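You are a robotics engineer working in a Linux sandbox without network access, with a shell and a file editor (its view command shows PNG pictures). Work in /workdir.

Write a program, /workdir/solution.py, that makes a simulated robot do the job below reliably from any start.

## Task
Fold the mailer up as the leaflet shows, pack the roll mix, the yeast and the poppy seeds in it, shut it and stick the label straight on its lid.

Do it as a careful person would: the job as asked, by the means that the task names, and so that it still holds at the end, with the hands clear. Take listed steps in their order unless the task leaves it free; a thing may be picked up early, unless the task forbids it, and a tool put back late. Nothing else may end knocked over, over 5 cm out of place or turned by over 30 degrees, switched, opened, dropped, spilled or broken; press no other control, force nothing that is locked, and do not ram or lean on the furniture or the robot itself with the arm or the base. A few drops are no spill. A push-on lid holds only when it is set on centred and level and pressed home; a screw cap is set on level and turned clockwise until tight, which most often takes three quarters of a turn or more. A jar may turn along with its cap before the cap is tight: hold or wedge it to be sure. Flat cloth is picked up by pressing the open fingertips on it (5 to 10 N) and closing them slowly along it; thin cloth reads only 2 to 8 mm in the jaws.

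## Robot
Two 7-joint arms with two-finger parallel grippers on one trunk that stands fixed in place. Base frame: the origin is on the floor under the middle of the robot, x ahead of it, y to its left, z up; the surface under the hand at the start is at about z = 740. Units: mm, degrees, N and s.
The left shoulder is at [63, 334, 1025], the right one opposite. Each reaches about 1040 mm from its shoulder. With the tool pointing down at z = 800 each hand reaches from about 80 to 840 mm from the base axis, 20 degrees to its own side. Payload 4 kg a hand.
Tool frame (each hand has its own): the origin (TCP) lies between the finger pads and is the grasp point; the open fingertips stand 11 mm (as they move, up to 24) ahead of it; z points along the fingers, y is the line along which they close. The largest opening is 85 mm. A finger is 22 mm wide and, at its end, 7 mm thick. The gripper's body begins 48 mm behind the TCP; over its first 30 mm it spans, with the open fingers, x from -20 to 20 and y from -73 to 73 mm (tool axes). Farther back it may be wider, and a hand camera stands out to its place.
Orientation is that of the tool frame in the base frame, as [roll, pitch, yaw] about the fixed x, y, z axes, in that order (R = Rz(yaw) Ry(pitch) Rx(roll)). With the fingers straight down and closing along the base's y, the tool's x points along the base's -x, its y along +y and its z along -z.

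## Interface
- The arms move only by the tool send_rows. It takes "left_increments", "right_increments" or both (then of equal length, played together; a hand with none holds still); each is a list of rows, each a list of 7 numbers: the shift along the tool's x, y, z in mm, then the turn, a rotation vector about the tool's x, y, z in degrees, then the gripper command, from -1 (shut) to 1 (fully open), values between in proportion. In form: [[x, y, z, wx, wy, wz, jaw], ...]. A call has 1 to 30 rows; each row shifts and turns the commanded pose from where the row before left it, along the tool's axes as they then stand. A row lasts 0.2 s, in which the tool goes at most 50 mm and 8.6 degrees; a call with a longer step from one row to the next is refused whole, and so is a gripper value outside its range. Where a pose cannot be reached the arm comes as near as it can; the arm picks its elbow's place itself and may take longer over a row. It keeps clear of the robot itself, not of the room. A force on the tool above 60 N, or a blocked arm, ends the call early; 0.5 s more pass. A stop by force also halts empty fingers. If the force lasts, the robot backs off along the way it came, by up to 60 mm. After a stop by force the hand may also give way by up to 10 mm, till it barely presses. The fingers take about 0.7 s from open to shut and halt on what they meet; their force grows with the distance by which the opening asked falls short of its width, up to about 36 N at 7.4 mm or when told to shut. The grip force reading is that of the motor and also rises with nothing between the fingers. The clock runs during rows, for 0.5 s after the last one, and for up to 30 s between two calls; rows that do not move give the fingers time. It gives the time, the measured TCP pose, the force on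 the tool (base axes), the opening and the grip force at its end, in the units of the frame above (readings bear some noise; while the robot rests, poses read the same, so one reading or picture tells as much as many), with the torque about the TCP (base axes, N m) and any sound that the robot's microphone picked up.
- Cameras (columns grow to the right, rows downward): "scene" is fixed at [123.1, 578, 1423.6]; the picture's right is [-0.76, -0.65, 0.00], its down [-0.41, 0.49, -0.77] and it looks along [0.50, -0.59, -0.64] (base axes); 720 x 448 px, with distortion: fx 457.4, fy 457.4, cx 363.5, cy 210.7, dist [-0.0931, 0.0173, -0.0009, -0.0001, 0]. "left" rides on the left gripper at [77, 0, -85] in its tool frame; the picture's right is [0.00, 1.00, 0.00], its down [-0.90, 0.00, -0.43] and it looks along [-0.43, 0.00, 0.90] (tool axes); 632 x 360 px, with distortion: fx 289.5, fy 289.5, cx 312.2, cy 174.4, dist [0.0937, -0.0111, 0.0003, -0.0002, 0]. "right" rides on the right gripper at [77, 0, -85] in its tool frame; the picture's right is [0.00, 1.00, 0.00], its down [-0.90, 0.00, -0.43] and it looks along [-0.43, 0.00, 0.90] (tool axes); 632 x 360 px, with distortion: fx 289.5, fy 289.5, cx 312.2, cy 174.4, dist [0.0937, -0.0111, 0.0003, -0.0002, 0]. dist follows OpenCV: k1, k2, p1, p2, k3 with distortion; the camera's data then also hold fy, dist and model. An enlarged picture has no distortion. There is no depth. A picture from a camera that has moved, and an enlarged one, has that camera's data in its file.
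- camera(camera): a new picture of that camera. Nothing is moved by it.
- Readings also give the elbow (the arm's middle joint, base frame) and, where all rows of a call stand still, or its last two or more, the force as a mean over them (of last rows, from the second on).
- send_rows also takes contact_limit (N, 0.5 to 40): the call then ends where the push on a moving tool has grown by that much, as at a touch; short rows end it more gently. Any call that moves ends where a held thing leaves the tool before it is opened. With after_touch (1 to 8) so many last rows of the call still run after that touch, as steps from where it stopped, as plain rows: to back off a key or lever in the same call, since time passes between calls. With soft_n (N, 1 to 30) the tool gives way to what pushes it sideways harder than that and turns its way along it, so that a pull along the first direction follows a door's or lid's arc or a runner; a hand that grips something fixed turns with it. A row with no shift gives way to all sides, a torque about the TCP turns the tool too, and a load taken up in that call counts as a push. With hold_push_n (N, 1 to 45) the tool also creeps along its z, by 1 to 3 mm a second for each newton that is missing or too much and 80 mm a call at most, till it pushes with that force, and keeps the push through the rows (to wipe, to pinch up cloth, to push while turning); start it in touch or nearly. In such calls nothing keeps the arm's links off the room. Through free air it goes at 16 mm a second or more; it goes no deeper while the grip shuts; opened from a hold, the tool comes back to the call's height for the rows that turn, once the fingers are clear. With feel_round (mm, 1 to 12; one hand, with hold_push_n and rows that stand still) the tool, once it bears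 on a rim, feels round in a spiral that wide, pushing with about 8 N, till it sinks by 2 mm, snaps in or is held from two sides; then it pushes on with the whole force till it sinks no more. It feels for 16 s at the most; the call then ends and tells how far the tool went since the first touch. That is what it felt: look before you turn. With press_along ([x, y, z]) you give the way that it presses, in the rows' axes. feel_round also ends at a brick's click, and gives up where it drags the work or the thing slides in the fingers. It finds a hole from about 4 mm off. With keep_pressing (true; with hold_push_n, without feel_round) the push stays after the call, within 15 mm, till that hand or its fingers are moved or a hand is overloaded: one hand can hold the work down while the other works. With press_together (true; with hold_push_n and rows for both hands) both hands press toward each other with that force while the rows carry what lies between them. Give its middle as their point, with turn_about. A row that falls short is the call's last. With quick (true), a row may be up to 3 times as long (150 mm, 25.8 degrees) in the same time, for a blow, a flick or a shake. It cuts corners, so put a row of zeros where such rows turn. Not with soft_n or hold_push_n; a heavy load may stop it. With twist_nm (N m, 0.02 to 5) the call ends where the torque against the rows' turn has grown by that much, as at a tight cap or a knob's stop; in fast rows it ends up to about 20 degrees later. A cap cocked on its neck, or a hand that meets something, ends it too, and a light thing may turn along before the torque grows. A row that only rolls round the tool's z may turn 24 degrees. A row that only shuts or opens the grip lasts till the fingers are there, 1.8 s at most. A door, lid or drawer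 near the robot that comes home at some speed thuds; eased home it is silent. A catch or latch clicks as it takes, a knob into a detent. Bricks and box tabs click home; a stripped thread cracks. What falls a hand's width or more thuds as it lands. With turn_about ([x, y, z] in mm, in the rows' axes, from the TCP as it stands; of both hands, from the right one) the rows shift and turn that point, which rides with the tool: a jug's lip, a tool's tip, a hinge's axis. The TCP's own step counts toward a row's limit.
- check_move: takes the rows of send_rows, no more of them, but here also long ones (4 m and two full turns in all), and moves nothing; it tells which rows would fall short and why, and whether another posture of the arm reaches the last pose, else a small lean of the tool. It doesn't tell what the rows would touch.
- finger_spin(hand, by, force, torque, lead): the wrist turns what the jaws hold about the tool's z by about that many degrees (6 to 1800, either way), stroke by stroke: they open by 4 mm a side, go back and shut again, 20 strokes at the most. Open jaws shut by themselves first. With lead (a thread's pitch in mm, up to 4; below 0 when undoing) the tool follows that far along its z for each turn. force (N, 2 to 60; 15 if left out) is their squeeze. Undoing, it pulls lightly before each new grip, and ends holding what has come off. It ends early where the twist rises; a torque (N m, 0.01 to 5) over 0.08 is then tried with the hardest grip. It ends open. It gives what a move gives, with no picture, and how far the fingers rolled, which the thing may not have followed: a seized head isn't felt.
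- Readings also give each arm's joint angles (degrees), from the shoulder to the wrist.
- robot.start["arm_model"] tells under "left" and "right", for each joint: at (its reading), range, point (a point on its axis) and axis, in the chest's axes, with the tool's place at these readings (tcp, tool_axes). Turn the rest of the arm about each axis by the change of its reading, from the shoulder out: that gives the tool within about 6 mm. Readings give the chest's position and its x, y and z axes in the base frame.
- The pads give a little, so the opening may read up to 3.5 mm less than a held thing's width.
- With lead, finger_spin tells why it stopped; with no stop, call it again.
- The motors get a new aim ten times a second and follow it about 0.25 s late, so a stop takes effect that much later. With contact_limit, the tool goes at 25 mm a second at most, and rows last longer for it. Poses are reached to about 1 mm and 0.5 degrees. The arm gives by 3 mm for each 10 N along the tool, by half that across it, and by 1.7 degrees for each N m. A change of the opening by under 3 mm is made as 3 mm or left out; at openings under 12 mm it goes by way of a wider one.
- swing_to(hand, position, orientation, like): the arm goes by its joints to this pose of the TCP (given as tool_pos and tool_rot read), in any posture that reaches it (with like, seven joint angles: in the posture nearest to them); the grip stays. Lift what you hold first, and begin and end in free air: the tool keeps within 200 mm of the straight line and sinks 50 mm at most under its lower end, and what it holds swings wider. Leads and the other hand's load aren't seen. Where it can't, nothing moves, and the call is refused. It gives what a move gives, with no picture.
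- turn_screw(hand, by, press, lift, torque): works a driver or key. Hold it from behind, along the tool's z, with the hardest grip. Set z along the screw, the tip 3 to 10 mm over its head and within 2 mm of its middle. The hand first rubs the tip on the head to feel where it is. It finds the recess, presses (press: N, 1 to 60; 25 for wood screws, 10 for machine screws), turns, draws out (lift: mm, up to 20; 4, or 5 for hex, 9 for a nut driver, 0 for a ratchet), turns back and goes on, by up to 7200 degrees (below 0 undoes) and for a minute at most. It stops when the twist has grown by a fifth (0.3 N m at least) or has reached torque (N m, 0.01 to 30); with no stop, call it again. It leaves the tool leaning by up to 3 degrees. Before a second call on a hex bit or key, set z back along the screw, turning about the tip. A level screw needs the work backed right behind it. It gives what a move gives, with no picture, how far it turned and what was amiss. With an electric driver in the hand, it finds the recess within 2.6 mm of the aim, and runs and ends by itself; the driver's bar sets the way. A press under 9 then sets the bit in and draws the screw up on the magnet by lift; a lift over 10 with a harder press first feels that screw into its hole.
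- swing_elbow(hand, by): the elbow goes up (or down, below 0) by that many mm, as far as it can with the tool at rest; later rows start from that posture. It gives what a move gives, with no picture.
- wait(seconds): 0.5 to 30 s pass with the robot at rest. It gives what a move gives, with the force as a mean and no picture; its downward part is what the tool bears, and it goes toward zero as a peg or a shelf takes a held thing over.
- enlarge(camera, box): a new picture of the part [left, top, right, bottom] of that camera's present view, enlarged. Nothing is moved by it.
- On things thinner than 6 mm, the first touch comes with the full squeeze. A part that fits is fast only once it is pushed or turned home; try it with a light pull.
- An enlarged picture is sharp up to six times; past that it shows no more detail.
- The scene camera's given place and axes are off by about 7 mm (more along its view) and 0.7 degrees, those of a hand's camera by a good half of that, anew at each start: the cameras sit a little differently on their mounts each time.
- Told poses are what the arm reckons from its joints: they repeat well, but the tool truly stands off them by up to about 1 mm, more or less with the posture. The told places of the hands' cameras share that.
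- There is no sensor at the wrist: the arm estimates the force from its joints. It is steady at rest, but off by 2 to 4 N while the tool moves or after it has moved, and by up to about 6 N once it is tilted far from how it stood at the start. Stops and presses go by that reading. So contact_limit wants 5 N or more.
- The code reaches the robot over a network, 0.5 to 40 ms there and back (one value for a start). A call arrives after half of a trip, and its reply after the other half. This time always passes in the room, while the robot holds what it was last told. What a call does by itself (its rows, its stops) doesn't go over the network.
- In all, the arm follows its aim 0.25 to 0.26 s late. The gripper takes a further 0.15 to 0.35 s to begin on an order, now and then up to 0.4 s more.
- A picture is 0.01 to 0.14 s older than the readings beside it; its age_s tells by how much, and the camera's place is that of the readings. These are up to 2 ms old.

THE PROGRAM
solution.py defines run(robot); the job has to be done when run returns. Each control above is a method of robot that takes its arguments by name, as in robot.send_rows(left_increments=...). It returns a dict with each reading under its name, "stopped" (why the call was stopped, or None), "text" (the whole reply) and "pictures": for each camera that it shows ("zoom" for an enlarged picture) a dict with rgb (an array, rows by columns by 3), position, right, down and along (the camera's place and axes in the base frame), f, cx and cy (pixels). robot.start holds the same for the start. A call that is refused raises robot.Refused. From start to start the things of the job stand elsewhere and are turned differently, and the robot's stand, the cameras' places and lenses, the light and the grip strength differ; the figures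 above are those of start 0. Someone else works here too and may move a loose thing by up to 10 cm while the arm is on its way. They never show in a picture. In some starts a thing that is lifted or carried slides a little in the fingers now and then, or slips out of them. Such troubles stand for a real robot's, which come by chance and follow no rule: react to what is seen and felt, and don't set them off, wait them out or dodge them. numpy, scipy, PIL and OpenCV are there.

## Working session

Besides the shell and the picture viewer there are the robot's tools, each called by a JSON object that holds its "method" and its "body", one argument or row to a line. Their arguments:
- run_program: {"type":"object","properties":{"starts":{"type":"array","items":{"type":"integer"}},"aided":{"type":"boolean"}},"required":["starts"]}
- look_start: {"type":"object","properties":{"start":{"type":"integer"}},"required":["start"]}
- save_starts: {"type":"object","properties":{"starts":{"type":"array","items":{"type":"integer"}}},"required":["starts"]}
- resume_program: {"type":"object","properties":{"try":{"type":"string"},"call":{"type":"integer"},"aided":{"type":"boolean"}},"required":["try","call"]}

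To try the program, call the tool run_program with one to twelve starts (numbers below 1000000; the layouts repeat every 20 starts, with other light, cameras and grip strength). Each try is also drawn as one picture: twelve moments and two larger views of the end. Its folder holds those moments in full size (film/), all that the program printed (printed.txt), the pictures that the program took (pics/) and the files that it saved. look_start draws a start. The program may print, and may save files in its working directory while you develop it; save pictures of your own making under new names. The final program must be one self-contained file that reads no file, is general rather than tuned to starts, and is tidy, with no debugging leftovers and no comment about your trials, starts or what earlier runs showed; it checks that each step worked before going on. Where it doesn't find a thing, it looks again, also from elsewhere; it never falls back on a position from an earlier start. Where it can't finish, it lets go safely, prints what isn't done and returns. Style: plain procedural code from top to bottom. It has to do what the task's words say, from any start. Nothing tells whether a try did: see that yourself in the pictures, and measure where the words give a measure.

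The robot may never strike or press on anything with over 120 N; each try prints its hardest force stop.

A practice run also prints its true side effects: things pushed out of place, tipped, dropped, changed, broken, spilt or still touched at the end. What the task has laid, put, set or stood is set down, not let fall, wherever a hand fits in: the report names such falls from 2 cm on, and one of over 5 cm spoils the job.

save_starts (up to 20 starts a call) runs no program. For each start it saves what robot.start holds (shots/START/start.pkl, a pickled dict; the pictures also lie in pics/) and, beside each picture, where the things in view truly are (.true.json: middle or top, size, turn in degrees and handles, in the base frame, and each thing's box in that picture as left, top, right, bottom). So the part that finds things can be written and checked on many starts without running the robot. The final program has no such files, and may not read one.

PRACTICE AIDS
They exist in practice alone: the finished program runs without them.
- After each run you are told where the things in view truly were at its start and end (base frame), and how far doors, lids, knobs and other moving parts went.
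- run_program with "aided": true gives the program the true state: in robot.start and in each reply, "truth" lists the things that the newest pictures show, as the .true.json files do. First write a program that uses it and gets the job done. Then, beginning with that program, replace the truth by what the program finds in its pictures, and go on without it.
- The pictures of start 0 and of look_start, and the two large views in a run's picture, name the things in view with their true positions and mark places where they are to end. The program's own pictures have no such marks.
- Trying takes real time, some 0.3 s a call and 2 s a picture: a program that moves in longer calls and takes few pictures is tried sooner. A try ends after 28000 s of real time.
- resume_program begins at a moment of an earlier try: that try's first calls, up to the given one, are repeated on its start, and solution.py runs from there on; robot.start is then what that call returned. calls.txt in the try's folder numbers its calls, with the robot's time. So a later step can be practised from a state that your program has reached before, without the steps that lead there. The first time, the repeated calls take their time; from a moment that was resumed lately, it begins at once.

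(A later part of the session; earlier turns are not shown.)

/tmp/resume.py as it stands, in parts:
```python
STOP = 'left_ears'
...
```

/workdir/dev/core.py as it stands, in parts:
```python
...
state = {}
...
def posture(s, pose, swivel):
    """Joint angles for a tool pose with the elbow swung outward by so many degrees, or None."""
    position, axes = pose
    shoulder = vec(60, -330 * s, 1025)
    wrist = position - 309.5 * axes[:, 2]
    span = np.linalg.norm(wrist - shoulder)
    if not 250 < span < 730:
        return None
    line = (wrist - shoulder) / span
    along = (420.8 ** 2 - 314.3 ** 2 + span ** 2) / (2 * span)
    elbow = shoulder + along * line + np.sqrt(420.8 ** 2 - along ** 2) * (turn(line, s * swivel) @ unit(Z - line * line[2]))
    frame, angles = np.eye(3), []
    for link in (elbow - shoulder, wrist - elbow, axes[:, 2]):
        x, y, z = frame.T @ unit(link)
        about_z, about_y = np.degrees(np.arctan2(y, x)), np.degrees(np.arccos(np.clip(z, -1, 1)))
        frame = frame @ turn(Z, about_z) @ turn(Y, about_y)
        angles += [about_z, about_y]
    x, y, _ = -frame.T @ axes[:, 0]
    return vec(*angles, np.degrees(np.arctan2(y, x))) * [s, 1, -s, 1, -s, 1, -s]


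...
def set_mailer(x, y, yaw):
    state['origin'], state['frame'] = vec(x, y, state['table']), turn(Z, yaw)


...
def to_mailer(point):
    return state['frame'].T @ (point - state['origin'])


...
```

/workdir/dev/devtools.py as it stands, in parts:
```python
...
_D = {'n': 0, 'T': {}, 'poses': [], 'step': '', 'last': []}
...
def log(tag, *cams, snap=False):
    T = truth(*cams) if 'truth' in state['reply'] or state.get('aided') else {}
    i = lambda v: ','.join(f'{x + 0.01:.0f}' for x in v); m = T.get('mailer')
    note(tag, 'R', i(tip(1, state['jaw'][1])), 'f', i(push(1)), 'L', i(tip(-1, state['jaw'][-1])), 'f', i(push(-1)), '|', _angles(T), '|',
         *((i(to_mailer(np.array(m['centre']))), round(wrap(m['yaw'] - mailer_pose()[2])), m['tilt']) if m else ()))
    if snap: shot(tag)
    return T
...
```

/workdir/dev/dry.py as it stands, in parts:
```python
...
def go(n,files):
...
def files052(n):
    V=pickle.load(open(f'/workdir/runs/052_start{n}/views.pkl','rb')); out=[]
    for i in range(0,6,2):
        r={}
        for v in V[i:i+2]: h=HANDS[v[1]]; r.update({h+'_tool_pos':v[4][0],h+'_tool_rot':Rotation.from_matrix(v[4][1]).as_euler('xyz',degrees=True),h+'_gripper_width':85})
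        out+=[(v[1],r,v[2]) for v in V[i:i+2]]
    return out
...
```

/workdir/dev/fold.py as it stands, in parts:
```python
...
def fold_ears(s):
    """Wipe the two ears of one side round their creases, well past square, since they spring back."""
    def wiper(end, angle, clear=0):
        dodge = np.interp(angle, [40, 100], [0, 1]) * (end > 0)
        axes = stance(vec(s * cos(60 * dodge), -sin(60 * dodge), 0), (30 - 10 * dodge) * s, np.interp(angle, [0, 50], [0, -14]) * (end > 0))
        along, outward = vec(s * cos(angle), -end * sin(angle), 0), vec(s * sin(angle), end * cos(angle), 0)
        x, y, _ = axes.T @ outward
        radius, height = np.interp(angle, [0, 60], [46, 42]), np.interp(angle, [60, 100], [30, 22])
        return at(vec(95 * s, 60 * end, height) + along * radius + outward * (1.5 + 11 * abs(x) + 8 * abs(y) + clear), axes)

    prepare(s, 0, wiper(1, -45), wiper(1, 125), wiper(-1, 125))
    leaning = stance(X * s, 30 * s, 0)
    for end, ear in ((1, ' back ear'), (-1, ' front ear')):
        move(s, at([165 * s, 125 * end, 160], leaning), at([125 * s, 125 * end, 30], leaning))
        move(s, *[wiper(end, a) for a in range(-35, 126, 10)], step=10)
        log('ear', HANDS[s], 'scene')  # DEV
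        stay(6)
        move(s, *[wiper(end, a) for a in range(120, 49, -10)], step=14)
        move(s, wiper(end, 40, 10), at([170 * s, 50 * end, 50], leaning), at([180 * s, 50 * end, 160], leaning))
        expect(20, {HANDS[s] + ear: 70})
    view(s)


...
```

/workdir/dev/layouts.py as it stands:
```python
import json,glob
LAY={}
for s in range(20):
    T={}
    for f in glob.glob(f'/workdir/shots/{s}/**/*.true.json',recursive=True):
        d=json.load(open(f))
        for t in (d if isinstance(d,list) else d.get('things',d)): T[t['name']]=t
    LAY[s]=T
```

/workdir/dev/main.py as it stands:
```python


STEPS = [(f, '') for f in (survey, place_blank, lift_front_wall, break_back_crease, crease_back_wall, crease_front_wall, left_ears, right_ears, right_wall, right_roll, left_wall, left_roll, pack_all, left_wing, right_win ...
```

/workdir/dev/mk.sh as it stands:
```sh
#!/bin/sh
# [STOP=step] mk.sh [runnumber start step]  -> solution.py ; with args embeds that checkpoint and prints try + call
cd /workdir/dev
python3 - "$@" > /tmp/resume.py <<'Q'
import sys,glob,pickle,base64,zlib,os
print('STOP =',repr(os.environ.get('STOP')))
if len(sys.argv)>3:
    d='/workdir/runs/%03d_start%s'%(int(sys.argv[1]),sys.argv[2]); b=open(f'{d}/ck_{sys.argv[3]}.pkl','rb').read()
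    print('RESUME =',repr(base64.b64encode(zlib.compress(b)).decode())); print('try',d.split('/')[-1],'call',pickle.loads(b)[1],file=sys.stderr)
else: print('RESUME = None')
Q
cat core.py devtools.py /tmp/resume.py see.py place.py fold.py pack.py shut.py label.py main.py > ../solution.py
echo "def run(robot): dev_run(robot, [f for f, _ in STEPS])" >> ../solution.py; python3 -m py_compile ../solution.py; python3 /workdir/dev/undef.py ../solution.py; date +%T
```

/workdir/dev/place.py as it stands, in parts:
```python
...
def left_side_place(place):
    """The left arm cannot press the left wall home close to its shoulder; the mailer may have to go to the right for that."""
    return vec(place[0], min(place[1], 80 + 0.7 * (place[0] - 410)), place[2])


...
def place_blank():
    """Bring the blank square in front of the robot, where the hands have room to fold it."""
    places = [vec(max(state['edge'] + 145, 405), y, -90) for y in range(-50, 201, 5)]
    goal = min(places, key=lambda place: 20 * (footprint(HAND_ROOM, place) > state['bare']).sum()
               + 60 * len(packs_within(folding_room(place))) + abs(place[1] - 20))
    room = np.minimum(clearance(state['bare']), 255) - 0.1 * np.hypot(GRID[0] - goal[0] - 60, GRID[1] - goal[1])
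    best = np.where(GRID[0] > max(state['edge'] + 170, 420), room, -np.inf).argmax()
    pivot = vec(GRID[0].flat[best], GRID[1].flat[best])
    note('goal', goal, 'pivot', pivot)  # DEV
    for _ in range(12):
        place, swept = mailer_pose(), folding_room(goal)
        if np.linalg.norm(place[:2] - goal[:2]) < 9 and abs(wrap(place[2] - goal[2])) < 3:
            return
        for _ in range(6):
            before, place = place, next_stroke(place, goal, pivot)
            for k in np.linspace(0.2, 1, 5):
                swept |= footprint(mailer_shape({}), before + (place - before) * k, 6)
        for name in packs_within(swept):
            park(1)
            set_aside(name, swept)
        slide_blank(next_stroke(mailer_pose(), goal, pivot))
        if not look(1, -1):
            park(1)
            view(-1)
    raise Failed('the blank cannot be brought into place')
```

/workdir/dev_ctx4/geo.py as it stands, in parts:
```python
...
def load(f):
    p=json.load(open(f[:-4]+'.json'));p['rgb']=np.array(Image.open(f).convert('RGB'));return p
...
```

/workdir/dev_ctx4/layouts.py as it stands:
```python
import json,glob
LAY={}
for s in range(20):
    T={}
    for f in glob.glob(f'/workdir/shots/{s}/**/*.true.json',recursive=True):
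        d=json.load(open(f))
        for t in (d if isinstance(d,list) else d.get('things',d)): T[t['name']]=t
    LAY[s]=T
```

```bash
cd /workdir && cat > /tmp/t.py <<'P'
__name__='x'; exec(open('/workdir/dev/dry.py').read())
go(0,files052(0)); S=pickle.load(open('/workdir/shots/0/start.pkl','rb')); print([j['range'] for j in S['arm_model']['left']['joints']] if 'joints' in S['arm_model']['left'] else S['arm_model']['left'].keys())
P={}
for step,pl,jaw,tr in _D['poses']:
    set_mailer(*pl)
    for s,t in tr.items():
        for p,R in t: P.setdefault((step,s),[]).append(to_mailer(p-309.5*R[:,2]))
for k,w in P.items():
    if k[0] in('survey','place_blank','pack_all','take_label','lay_label','press_label','make_room_for_label'): continue
    w=np.array(w); o=[]
    for pl in ((410,70),(405,-50),(405,-15),(405,20),(405,80),(405,140),(455,110),(503,140),(503,-50)):
        set_mailer(*pl,-90); W=w@state['frame'].T+state['origin']; d=np.linalg.norm(W-[60,-330*k[1],1025],axis=1); o.append(f'{d.min():.0f}-{d.max():.0f}')
    if any(float(x.split('-')[0])<262 or float(x.split('-')[1])>715 for x in o): print(k,*o)
P
python3 /tmp/t.py; grep -h "reach" runs/03[0-9]*/printed.txt | head
```

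```text
0 935 edge 358.0 | goal [503.  55. -90.] pivot [564.  | grip roll mix -145.2105530901212 5 | grip yeast -188.74380731780104 59. | grip poppy seeds -206.237916434585 | grip roll mix -145.2105530901212 5 | grip yeast -188.74380731780104 59. | grip poppy seeds -206.237916434585 | heading 75 11.0
     {}
dict_keys(['at', 'range', 'point', 'axis', 'slides', 'tcp', 'tool_axes'])
('crease_back_wall', -1) 318-617 322-603 315-603 312-605 315-613 330-628 367-668 419-721 413-699
('left_ears', -1) 230-508 239-506 229-498 223-498 226-504 245-518 281-557 336-608 332-593
('right_ears', 1) 252-518 223-500 224-498 230-498 252-520 285-552 310-569 366-618 320-593
('right_roll', 1) 347-672 245-615 272-628 301-644 354-673 408-707 404-726 456-777 318-695
('left_roll', -1) 234-425 327-472 297-455 268-439 223-418 187-405 245-454 276-491 385-548
  ! 562 ['left hand out of reach, approached as far as the arm can: row 22 (row 22: joint 7 at its end (1 is at the shou']
FAILED in pack_all an arm was stopped: out of reach
```

```bash
cd /workdir/dev && sed -i "s/min(place\[1\], 80 + 0.7 \* (place\[0\] - 410))/min(place[1], 65 + 0.8 * (place[0] - 410))/; s/max(state\['edge'\] + 145, 405)/max(state['edge'] + 145, 410)/" place.py && sed -i "s/move(s, at(\[165 \* s, 125 \* end, 160\], leaning), at(\[125 \* s, 125 \* end, 30\], leaning))/move(s, at([165 * s, 6 + 119 * end, 160], leaning), at([125 * s, 6 + 119 * end, 30], leaning))/" fold.py && sed -i "s/if not 250 < span < 730/if not 235 < span < 730/" core.py && ./mk.sh
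```

```text
unused ['angle_of']
00:29:24
```

{"method": "run_program", "body": {
  "starts": [2,8,11,12,13,16],
  "aided": true
}}

```text
start 2: the program ran to its end; ended at 1160 s after 739 calls; force stops 0; side effects: none; picture: runs/053_start2/film.png
truly, at the start (base frame, mm): mailer middle [369.0, -78.0, 741.0], turned -85.0 degrees; roll mix middle [643.0, 184.0, 756.0], turned 33.0 degrees; mailer inside top [373.0, -78.0, 743.0], turned -85.0 degrees; yeast middle [664.0, 74.0, 750.0], turned 73.0 degrees; poppy seeds middle [575.0, 279.0, 750.0], turned -177.0 degrees; label middle [630.0, -336.0, 815.0], turned -74.0 degrees; mailer right back ear middle [466.0, -192.0, 741.0], turned to 0.0 degrees (shut 90.0, open 0.0); mailer right lid wing middle [553.0, -172.0, 741.0], turned to 0.0 degrees (shut 90.0, open 0.0); mailer back wall middle [457.0, -71.0, 741.0], turned to -0.0 degrees (shut 90.0, open 0.0); mailer lid middle [543.0, -64.0, 741.0], turned to -0.0 degrees (shut 90.0, open 0.0); mailer right outer wall middle [380.0, -206.0, 741.0], turned to -0.0 degrees (shut 90.0, open 0.0); mailer right wall top middle [383.0, -238.0, 741.0], turned to 0.0 degrees (shut 90.0, open 0.0); mailer right inner wall middle [385.0, -269.0, 741.0], turned to 0.0 degrees (shut 90.0, open 0.0); label feeder middle [664.0, -326.0, 777.0], turned -74.0 degrees; mailer tuck flap middle [626.0, -57.0, 741.0], turned to -0.0 degrees (shut 90.0, open 0.0); mailer right front ear middle [293.0, -206.0, 741.0], turned to -0.0 degrees (shut 90.0, open 0.0)
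truly, at the end (base frame, mm): mailer middle [560.0, 64.0, 741.0], turned -91.0 degrees; label middle [563.0, 42.0, 799.0], turned -90.0 degrees; mailer right wall top middle [559.0, -31.0, 800.0], turned to 85.0 degrees (shut 90.0, open 0.0); mailer left wall top middle [561.0, 159.0, 799.0], turned to 90.5 degrees (shut 90.0, open 0.0); label feeder middle [664.0, -326.0, 777.0], turned -74.0 degrees; mailer left front ear middle [528.0, 160.0, 769.0], turned to 89.5 degrees (shut 90.0, open 0.0); mailer right outer wall middle [559.0, -34.0, 771.0], turned to 89.5 degrees (shut 90.0, open 0.0); mailer left outer wall middle [561.0, 163.0, 771.0], turned to 89.5 degrees (shut 90.0, open 0.0); mailer right inner wall middle [559.0, -27.0, 772.0], turned to 94.3 degrees (shut 90.0, open 0.0); mailer right lid wing middle [560.0, -20.0, 776.0], turned to 96.9 degrees (shut 90.0, open 0.0); mailer left inner wall middle [561.0, 156.0, 771.0], turned to 88.8 degrees (shut 90.0, open 0.0); mailer left lid wing middle [561.0, 149.0, 776.0], turned to 94.8 degrees (shut 90.0, open 0.0); mailer front wall middle [501.0, 65.0, 770.0], turned to 89.4 degrees (shut 90.0, open 0.0); mailer tuck flap middle [504.0, 65.0, 769.0], turned to 88.0 degrees (shut 90.0, open 0.0); mailer lid middle [561.0, 64.0, 797.0], turned to 91.5 degrees (shut 90.0, open 0.0)
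truly, parts that move: mailer right back ear turns from 90 (shut) to 0 (open) degrees: 0 at the start, -59.6 to 121.6 on the way, 89.5 at the end; mailer right lid wing turns from 90 (shut) to 0 (open) degrees: 0 at the start, 0 to 163.7 on the way, 96.9 at the end; mailer back wall turns from 90 (shut) to 0 (open) degrees: -0 at the start, -0 to 156.7 on the way, 90.8 at the end; mailer lid turns from 90 (shut) to 0 (open) degrees: -0 at the start, -5.4 to 91.5 on the way, 91.5 at the end; mailer right outer wall turns from 90 (shut) to 0 (open) degrees: -0 at the start, -0.1 to 90.5 on the way, 89.5 at the end; mailer right wall top turns from 90 (shut) to 0 (open) degrees: 0 at the start, -2.8 to 85.6 on the way, 85 at the end; mailer right inner wall turns from 90 (shut) to 0 (open) degrees: 0 at the start, 0 to 140.3 on the way, 94.3 at the end; mailer tuck flap turns from 90 (shut) to 0 (open) degrees: -0 at the start, -0.1 to 122.7 on the way, 88 at the end
done 1598

start 8: the program ran to its end; ended at 1185 s after 783 calls; force stops 0; side effects: none; picture: runs/053_start8/film.png
truly, at the start (base frame, mm): mailer middle [541.0, 52.0, 741.0], turned 141.0 degrees; roll mix middle [550.0, 260.0, 756.0], turned -107.0 degrees; mailer inside top [539.0, 49.0, 743.0], turned 141.0 degrees; yeast middle [423.0, 306.0, 750.0], turned 62.0 degrees; poppy seeds middle [513.0, 451.0, 750.0], turned -94.0 degrees; label middle [474.0, -325.0, 815.0], turned -91.0 degrees; mailer lid middle [433.0, -84.0, 741.0], turned to -0.0 degrees (shut 90.0, open 0.0); mailer tuck flap middle [381.0, -149.0, 741.0], turned to -0.0 degrees (shut 90.0, open 0.0); mailer left lid wing middle [516.0, -153.0, 741.0], turned to 0.0 degrees (shut 90.0, open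 0.0); mailer back wall middle [486.0, -17.0, 741.0], turned to -0.0 degrees (shut 90.0, open 0.0); mailer right lid wing middle [347.0, -18.0, 741.0], turned to 0.0 degrees (shut 90.0, open 0.0); mailer left back ear middle [582.0, -91.0, 741.0], turned to 0.0 degrees (shut 90.0, open 0.0); label feeder middle [509.0, -326.0, 777.0], turned -91.0 degrees; mailer right front ear middle [501.0, 195.0, 741.0], turned to -0.0 degrees (shut 90.0, open 0.0); mailer right back ear middle [393.0, 60.0, 741.0], turned to 0.0 degrees (shut 90.0, open 0.0); mailer right inner wall middle [392.0, 172.0, 741.0], turned to 0.0 degrees (shut 90.0, open 0.0)
truly, at the end (base frame, mm): mailer middle [560.0, 68.0, 741.0], turned -94.0 degrees; label middle [562.0, 46.0, 799.0], turned -93.0 degrees; label feeder middle [509.0, -326.0, 777.0], turned -91.0 degrees; mailer right wall top middle [553.0, -27.0, 800.0], turned to 86.6 degrees (shut 90.0, open 0.0); mailer left wall top middle [567.0, 163.0, 800.0], turned to 87.1 degrees (shut 90.0, open 0.0); mailer right outer wall middle [553.0, -30.0, 771.0], turned to 89.5 degrees (shut 90.0, open 0.0); mailer right inner wall middle [553.0, -23.0, 771.0], turned to 92.7 degrees (shut 90.0, open 0.0); mailer right lid wing middle [554.0, -17.0, 776.0], turned to 94.9 degrees (shut 90.0, open 0.0); mailer left outer wall middle [567.0, 166.0, 771.0], turned to 89.5 degrees (shut 90.0, open 0.0); mailer left inner wall middle [566.0, 159.0, 771.0], turned to 92.2 degrees (shut 90.0, open 0.0); mailer left lid wing middle [566.0, 153.0, 776.0], turned to 95.1 degrees (shut 90.0, open 0.0); mailer front wall middle [501.0, 72.0, 770.0], turned to 89.4 degrees (shut 90.0, open 0.0); mailer tuck flap middle [504.0, 72.0, 769.0], turned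 to 88.0 degrees (shut 90.0, open 0.0); mailer lid middle [561.0, 68.0, 797.0], turned to 91.5 degrees (shut 90.0, open 0.0)
truly, parts that move: mailer lid turns from 90 (shut) to 0 (open) degrees: -0 at the start, -5.3 to 91.5 on the way, 91.5 at the end; mailer tuck flap turns from 90 (shut) to 0 (open) degrees: -0 at the start, -0 to 119.4 on the way, 88 at the end; mailer left lid wing turns from 90 (shut) to 0 (open) degrees: 0 at the start, 0 to 159.9 on the way, 95.1 at the end; mailer back wall turns from 90 (shut) to 0 (open) degrees: -0 at the start, -0 to 157.3 on the way, 90.8 at the end; mailer right lid wing turns from 90 (shut) to 0 (open) degrees: 0 at the start, -0.2 to 159.5 on the way, 94.9 at the end; mailer left back ear turns from 90 (shut) to 0 (open) degrees: 0 at the start, -61.6 to 123.5 on the way, 89.7 at the end; mailer right front ear turns from 90 (shut) to 0 (open) degrees: -0 at the start, -40.7 to 121.5 on the way, 89.5 at the end; mailer right back ear turns from 90 (shut) to 0 (open) degrees: 0 at the start, -61.6 to 119.1 on the way, 89.5 at the end
done 1646

start 11: the program ran to its end; ended at 860 s after 547 calls; force stops 0; side effects: kit box right side is still touched; kit box right roll is still touched; picture: runs/053_start11/film.png
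truly, at the start (base frame, mm): mailer middle [477.0, 66.0, 741.0], turned -103.0 degrees; roll mix middle [711.0, 310.0, 756.0], turned -15.0 degrees; mailer inside top [481.0, 65.0, 743.0], turned -103.0 degrees; yeast middle [497.0, 369.0, 750.0], turned 64.0 degrees; poppy seeds middle [617.0, 422.0, 750.0], turned 48.0 degrees; label middle [511.0, -204.0, 815.0], turned -94.0 degrees; mailer right front ear middle [365.0, -32.0, 741.0], turned to -0.0 degrees (shut 90.0, open 0.0); mailer right outer wall middle [448.0, -58.0, 741.0], turned to -0.0 degrees (shut 90.0, open 0.0); mailer right wall top middle [441.0, -90.0, 741.0], turned to 0.0 degrees (shut 90.0, open 0.0); mailer right inner wall middle [433.0, -121.0, 741.0], turned to 0.0 degrees (shut 90.0, open 0.0); mailer front wall middle [392.0, 86.0, 741.0], turned to 0.0 degrees (shut 90.0, open 0.0); mailer right back ear middle [534.0, -72.0, 741.0], turned to 0.0 degrees (shut 90.0, open 0.0); label feeder middle [546.0, -206.0, 777.0], turned -94.0 degrees; mailer back wall middle [563.0, 45.0, 741.0], turned to -0.0 degrees (shut 90.0, open 0.0); mailer right lid wing middle [623.0, -80.0, 741.0], turned to 0.0 degrees (shut 90.0, open 0.0); mailer left front ear middle [421.0, 203.0, 741.0], turned to -0.0 degrees (shut 90.0, open 0.0)
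truly, at the end (base frame, mm): mailer middle [405.0, -57.0, 741.0], turned -55.0 degrees; roll mix middle [389.0, -30.0, 759.0], turned 34.0 degrees; mailer inside top [408.0, -54.0, 743.0], turned -55.0 degrees; yeast middle [439.0, -69.0, 753.0], turned 125.0 degrees; poppy seeds middle [438.0, 112.0, 750.0], turned -92.0 degrees; label middle [511.0, -204.0, 815.0], turned -93.0 degrees; mailer right wall top middle [459.0, -134.0, 800.0], turned to 85.2 degrees (shut 90.0, open 0.0); mailer right front ear middle [432.0, -153.0, 769.0], turned to 89.6 degrees (shut 90.0, open 0.0); mailer right outer wall middle [461.0, -137.0, 771.0], turned to 90.0 degrees (shut 90.0, open 0.0); mailer right inner wall middle [457.0, -131.0, 771.0], turned to 94.1 degrees (shut 90.0, open 0.0); mailer right lid wing middle [513.0, -113.0, 858.0], turned to 0.3 degrees (shut 90.0, open 0.0); label feeder middle [546.0, -206.0, 777.0], turned -93.0 degrees; mailer left lid wing middle [388.0, 64.0, 858.0], turned to 1.4 degrees (shut 90.0, open 0.0); mailer front wall middle [356.0, -91.0, 770.0], turned to 89.4 degrees (shut 90.0, open 0.0); mailer lid middle [451.0, -24.0, 857.0], turned to 1.4 degrees (shut 90.0, open 0.0); mailer back wall middle [453.0, -23.0, 771.0], turned to 90.7 degrees (shut 90.0, open 0.0)
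truly, parts that move: mailer right front ear turns from 90 (shut) to 0 (open) degrees: -0 at the start, -40.5 to 118.8 on the way, 89.6 at the end; mailer right outer wall turns from 90 (shut) to 0 (open) degrees: -0 at the start, -0.5 to 90.6 on the way, 90 at the end; mailer right wall top turns from 90 (shut) to 0 (open) degrees: 0 at the start, -3.1 to 86.5 on the way, 85.2 at the end; mailer right inner wall turns from 90 (shut) to 0 (open) degrees: 0 at the start, 0 to 139.2 on the way, 94.1 at the end; mailer front wall turns from 90 (shut) to 0 (open) degrees: 0 at the start, 0 to 151.4 on the way, 89.4 at the end; mailer right back ear turns from 90 (shut) to 0 (open) degrees: 0 at the start, -64.5 to 117.9 on the way, 89.6 at the end; mailer back wall turns from 90 (shut) to 0 (open) degrees: -0 at the start, -0 to 158.1 on the way, 90.7 at the end; mailer right lid wing turns from 90 (shut) to 0 (open) degrees: 0 at the start, 0 to 0.3 on the way, 0.3 at the end
FAILED in left_wing Failed('an arm was stopped: out of reach')

start 12: the program ran to its end; ended at 220 s after 141 calls; force stops 0; side effects: kit box is still touched; picture: runs/053_start12/film.png
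truly, at the start (base frame, mm): mailer middle [373.0, 236.0, 741.0], turned -106.0 degrees; roll mix middle [683.0, 452.0, 756.0], turned -106.0 degrees; mailer inside top [377.0, 235.0, 743.0], turned -106.0 degrees; yeast middle [511.0, 572.0, 750.0], turned -141.0 degrees; poppy seeds middle [713.0, 295.0, 750.0], turned -115.0 degrees; label middle [505.0, -227.0, 815.0], turned -64.0 degrees; mailer right wall top middle [330.0, 82.0, 741.0], turned to 0.0 degrees (shut 90.0, open 0.0); mailer right inner wall middle [322.0, 51.0, 741.0], turned to 0.0 degrees (shut 90.0, open 0.0); mailer right outer wall middle [339.0, 113.0, 741.0], turned to -0.0 degrees (shut 90.0, open 0.0); mailer right back ear middle [424.0, 96.0, 741.0], turned to 0.0 degrees (shut 90.0, open 0.0); mailer right front ear middle [257.0, 143.0, 741.0], turned to -0.0 degrees (shut 90.0, open 0.0); mailer right lid wing middle [513.0, 85.0, 741.0], turned to 0.0 degrees (shut 90.0, open 0.0); mailer back wall middle [458.0, 212.0, 741.0], turned to -0.0 degrees (shut 90.0, open 0.0); mailer lid middle [541.0, 189.0, 741.0], turned to -0.0 degrees (shut 90.0, open 0.0); mailer front wall middle [288.0, 259.0, 741.0], turned to 0.0 degrees (shut 90.0, open 0.0); mailer left inner wall middle [424.0, 421.0, 741.0], turned to 0.0 degrees (shut 90.0, open 0.0)
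truly, at the end (base frame, mm): mailer middle [415.0, 119.0, 741.0], turned -94.0 degrees; roll mix middle [683.0, 452.0, 756.0], turned -106.0 degrees; mailer inside top [419.0, 119.0, 743.0], turned -94.0 degrees; yeast middle [511.0, 572.0, 750.0], turned -141.0 degrees; poppy seeds middle [650.0, 341.0, 750.0], turned -115.0 degrees; label middle [505.0, -227.0, 815.0], turned -64.0 degrees; mailer right outer wall middle [405.0, -8.0, 742.0], turned to 0.1 degrees (shut 90.0, open 0.0); mailer back wall middle [503.0, 113.0, 742.0], turned to 0.0 degrees (shut 90.0, open 0.0); mailer front wall middle [334.0, 125.0, 760.0], turned to 39.7 degrees (shut 90.0, open 0.0); mailer right back ear middle [492.0, -8.0, 742.0], turned to 0.1 degrees (shut 90.0, open 0.0); mailer right wall top middle [403.0, -40.0, 742.0], turned to -0.0 degrees (shut 90.0, open 0.0); mailer right front ear middle [326.0, 4.0, 759.0], turned to 0.0 degrees (shut 90.0, open 0.0); mailer right inner wall middle [401.0, -72.0, 742.0], turned to 0.0 degrees (shut 90.0, open 0.0); mailer lid middle [589.0, 106.0, 742.0], turned to -0.0 degrees (shut 90.0, open 0.0); mailer left outer wall middle [424.0, 246.0, 742.0], turned to 0.1 degrees (shut 90.0, open 0.0); mailer right lid wing middle [582.0, -2.0, 742.0], turned to 0.0 degrees (shut 90.0, open 0.0)
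truly, parts that move: mailer right wall top turns from 90 (shut) to 0 (open) degrees: 0 at the start, 0 to 0 on the way, -0 at the end; mailer right inner wall turns from 90 (shut) to 0 (open) degrees: 0 at the start, 0 to 0 on the way, 0 at the end; mailer right outer wall turns from 90 (shut) to 0 (open) degrees: -0 at the start, -0 to 0.1 on the way, 0.1 at the end; mailer right back ear turns from 90 (shut) to 0 (open) degrees: 0 at the start, 0 to 0.1 on the way, 0.1 at the end; mailer right front ear turns from 90 (shut) to 0 (open) degrees: -0 at the start, -0 to -0 on the way, 0 at the end; mailer right lid wing turns from 90 (shut) to 0 (open) degrees: 0 at the start, 0 to 0 on the way, 0 at the end; mailer back wall turns from 90 (shut) to 0 (open) degrees: -0 at the start, -0 to -0 on the way, 0 at the end; mailer lid turns from 90 (shut) to 0 (open) degrees: -0 at the start, -0 to -0 on the way, -0 at the end
FAILED in lift_front_wall Failed('a flap does not come up')

start 13: the program ran to its end; ended at 712 s after 424 calls; force stops 0; side effects: none; picture: runs/053_start13/film.png
truly, at the start (base frame, mm): mailer middle [517.0, 39.0, 741.0], turned -89.0 degrees; roll mix middle [698.0, 312.0, 756.0], turned -30.0 degrees; mailer inside top [521.0, 39.0, 743.0], turned -89.0 degrees; yeast middle [461.0, 393.0, 750.0], turned -4.0 degrees; poppy seeds middle [612.0, 462.0, 750.0], turned -2.0 degrees; label middle [633.0, -195.0, 815.0], turned -65.0 degrees; mailer right outer wall middle [519.0, -89.0, 741.0], turned to -0.0 degrees (shut 90.0, open 0.0); mailer right wall top middle [520.0, -121.0, 741.0], turned to 0.0 degrees (shut 90.0, open 0.0); mailer right inner wall middle [520.0, -153.0, 741.0], turned to 0.0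 degrees (shut 90.0, open 0.0); mailer right back ear middle [606.0, -81.0, 741.0], turned to 0.0 degrees (shut 90.0, open 0.0); label feeder middle [665.0, -180.0, 777.0], turned -65.0 degrees; mailer right front ear middle [432.0, -84.0, 741.0], turned to -0.0 degrees (shut 90.0, open 0.0); mailer back wall middle [605.0, 40.0, 741.0], turned to -0.0 degrees (shut 90.0, open 0.0); mailer right lid wing middle [695.0, -66.0, 741.0], turned to 0.0 degrees (shut 90.0, open 0.0); mailer front wall middle [429.0, 37.0, 741.0], turned to 0.0 degrees (shut 90.0, open 0.0); mailer lid middle [691.0, 42.0, 741.0], turned to -0.0 degrees (shut 90.0, open 0.0)
truly, at the end (base frame, mm): mailer middle [435.0, -143.0, 741.0], turned -39.0 degrees; roll mix middle [471.0, 139.0, 756.0], turned 179.0 degrees; mailer inside top [438.0, -140.0, 743.0], turned -39.0 degrees; yeast middle [460.0, 419.0, 750.0], turned -5.0 degrees; poppy seeds middle [612.0, 462.0, 750.0], turned -2.0 degrees; label middle [633.0, -195.0, 815.0], turned -65.0 degrees; mailer tuck flap middle [467.0, -103.0, 940.0], turned to 1.2 degrees (shut 90.0, open 0.0); mailer left lid wing middle [386.0, -32.0, 858.0], turned to 0.7 degrees (shut 90.0, open 0.0); mailer lid middle [470.0, -100.0, 857.0], turned to 1.5 degrees (shut 90.0, open 0.0); mailer back wall middle [472.0, -97.0, 771.0], turned to 91.2 degrees (shut 90.0, open 0.0); mailer left wall top middle [362.0, -82.0, 799.0], turned to 91.3 degrees (shut 90.0, open 0.0); mailer left inner wall middle [365.0, -85.0, 771.0], turned to 88.0 degrees (shut 90.0, open 0.0); mailer left outer wall middle [359.0, -80.0, 771.0], turned to 89.5 degrees (shut 90.0, open 0.0); mailer left front ear middle [341.0, -108.0, 769.0], turned to 89.5 degrees (shut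 90.0, open 0.0); mailer right lid wing middle [554.0, -169.0, 858.0], turned to 0.3 degrees (shut 90.0, open 0.0); mailer right back ear middle [529.0, -178.0, 769.0], turned to 89.5 degrees (shut 90.0, open 0.0)
truly, parts that move: mailer right outer wall turns from 90 (shut) to 0 (open) degrees: -0 at the start, -0.3 to 90.5 on the way, 89.5 at the end; mailer right wall top turns from 90 (shut) to 0 (open) degrees: 0 at the start, -3 to 89.1 on the way, 88.5 at the end; mailer right inner wall turns from 90 (shut) to 0 (open) degrees: 0 at the start, 0 to 140.2 on the way, 90.6 at the end; mailer right back ear turns from 90 (shut) to 0 (open) degrees: 0 at the start, -63.5 to 120.5 on the way, 89.5 at the end; mailer right front ear turns from 90 (shut) to 0 (open) degrees: -0 at the start, -44.8 to 120.4 on the way, 89.5 at the end; mailer back wall turns from 90 (shut) to 0 (open) degrees: -0 at the start, -0 to 157.9 on the way, 91.2 at the end; mailer right lid wing turns from 90 (shut) to 0 (open) degrees: 0 at the start, 0 to 0.4 on the way, 0.3 at the end; mailer front wall turns from 90 (shut) to 0 (open) degrees: 0 at the start, 0 to 152.6 on the way, 89.4 at the end
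FAILED in pack_all Failed('an arm was stopped: out of reach')

start 16: the program ran to its end; ended at 704 s after 448 calls; force stops 0; side effects: none; picture: runs/053_start16/film.png
truly, at the start (base frame, mm): mailer middle [467.0, -2.0, 741.0], turned -58.0 degrees; roll mix middle [642.0, 319.0, 756.0], turned 34.0 degrees; mailer inside top [470.0, 0.0, 743.0], turned -58.0 degrees; yeast middle [411.0, 258.0, 750.0], turned -2.0 degrees; poppy seeds middle [495.0, 279.0, 750.0], turned -175.0 degrees; label middle [632.0, -314.0, 815.0], turned -64.0 degrees; mailer right outer wall middle [534.0, -110.0, 741.0], turned to -0.0 degrees (shut 90.0, open 0.0); mailer right wall top middle [551.0, -138.0, 741.0], turned to 0.0 degrees (shut 90.0, open 0.0); mailer right inner wall middle [568.0, -165.0, 741.0], turned to 0.0 degrees (shut 90.0, open 0.0); mailer right back ear middle [604.0, -59.0, 741.0], turned to 0.0 degrees (shut 90.0, open 0.0); mailer right front ear middle [457.0, -151.0, 741.0], turned to -0.0 degrees (shut 90.0, open 0.0); mailer back wall middle [542.0, 44.0, 741.0], turned to -0.0 degrees (shut 90.0, open 0.0); mailer front wall middle [392.0, -48.0, 741.0], turned to 0.0 degrees (shut 90.0, open 0.0); mailer right lid wing middle [673.0, -2.0, 741.0], turned to 0.0 degrees (shut 90.0, open 0.0); label feeder middle [664.0, -299.0, 777.0], turned -64.0 degrees; mailer left lid wing middle [559.0, 183.0, 741.0], turned to 0.0 degrees (shut 90.0, open 0.0)
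truly, at the end (base frame, mm): mailer middle [421.0, -19.0, 741.0], turned -89.0 degrees; roll mix middle [424.0, 22.0, 759.0], turned 2.0 degrees; mailer inside top [425.0, -19.0, 743.0], turned -89.0 degrees; yeast middle [411.0, 258.0, 750.0], turned -2.0 degrees; poppy seeds middle [495.0, 279.0, 750.0], turned -175.0 degrees; label middle [632.0, -314.0, 815.0], turned -64.0 degrees; mailer left lid wing middle [480.0, 91.0, 858.0], turned to 0.1 degrees (shut 90.0, open 0.0); mailer left wall top middle [419.0, 76.0, 800.0], turned to 87.0 degrees (shut 90.0, open 0.0); mailer left outer wall middle [419.0, 80.0, 771.0], turned to 89.5 degrees (shut 90.0, open 0.0); mailer left front ear middle [385.0, 75.0, 770.0], turned to 89.5 degrees (shut 90.0, open 0.0); mailer left inner wall middle [419.0, 72.0, 771.0], turned to 92.3 degrees (shut 90.0, open 0.0); mailer left back ear middle [452.0, 77.0, 770.0], turned to 89.5 degrees (shut 90.0, open 0.0); mailer right lid wing middle [486.0, -126.0, 858.0], turned to 0.3 degrees (shut 90.0, open 0.0); mailer right wall top middle [424.0, -114.0, 800.0], turned to 87.1 degrees (shut 90.0, open 0.0); mailer right outer wall middle [424.0, -117.0, 771.0], turned to 89.5 degrees (shut 90.0, open 0.0); mailer right inner wall middle [424.0, -110.0, 771.0], turned to 92.2 degrees (shut 90.0, open 0.0)
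truly, parts that move: mailer right outer wall turns from 90 (shut) to 0 (open) degrees: -0 at the start, -0.1 to 90.5 on the way, 89.5 at the end; mailer right wall top turns from 90 (shut) to 0 (open) degrees: 0 at the start, -2.7 to 88.4 on the way, 87.1 at the end; mailer right inner wall turns from 90 (shut) to 0 (open) degrees: 0 at the start, 0 to 139.3 on the way, 92.2 at the end; mailer right back ear turns from 90 (shut) to 0 (open) degrees: 0 at the start, -58.5 to 122.4 on the way, 89.5 at the end; mailer right front ear turns from 90 (shut) to 0 (open) degrees: -0 at the start, -43.8 to 121.1 on the way, 89.5 at the end; mailer back wall turns from 90 (shut) to 0 (open) degrees: -0 at the start, -0 to 156.2 on the way, 89 at the end; mailer front wall turns from 90 (shut) to 0 (open) degrees: 0 at the start, 0 to 152.3 on the way, 89.1 at the end; mailer right lid wing turns from 90 (shut) to 0 (open) degrees: 0 at the start, 0 to 0.3 on the way, 0.3 at the end
FAILED in pack_all Failed('the yeast cannot be picked up')
```

```bash
cd /workdir; ls; ls runs | tail -20; wc -l dev/*.py
```

```text
__pycache__
dev
dev_ctx4
pics
runs
shots
solution.py
start0
050_start1
051_start1
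052_start0
052_start1
052_start10
052_start11
052_start2
052_start3
052_start4
052_start5
052_start6
052_start7
052_start8
052_start9
053_start11
053_start12
053_start13
053_start16
053_start2
053_start8
  294 dev/core.py
   93 dev/devtools.py
   44 dev/dry.py
    6 dev/e1.py
    6 dev/e1_full.py
  264 dev/fold.py
   37 dev/geo.py
   23 dev/grip.py
  134 dev/label.py
    8 dev/layouts.py
  122 dev/lib0.py
    3 dev/main.py
   73 dev/model.py
   12 dev/mont.py
   28 dev/offline.py
  156 dev/pack.py
  121 dev/place.py
  356 dev/see.py
  105 dev/shut.py
   19 dev/top.py
   11 dev/undef.py
 1915 total
```

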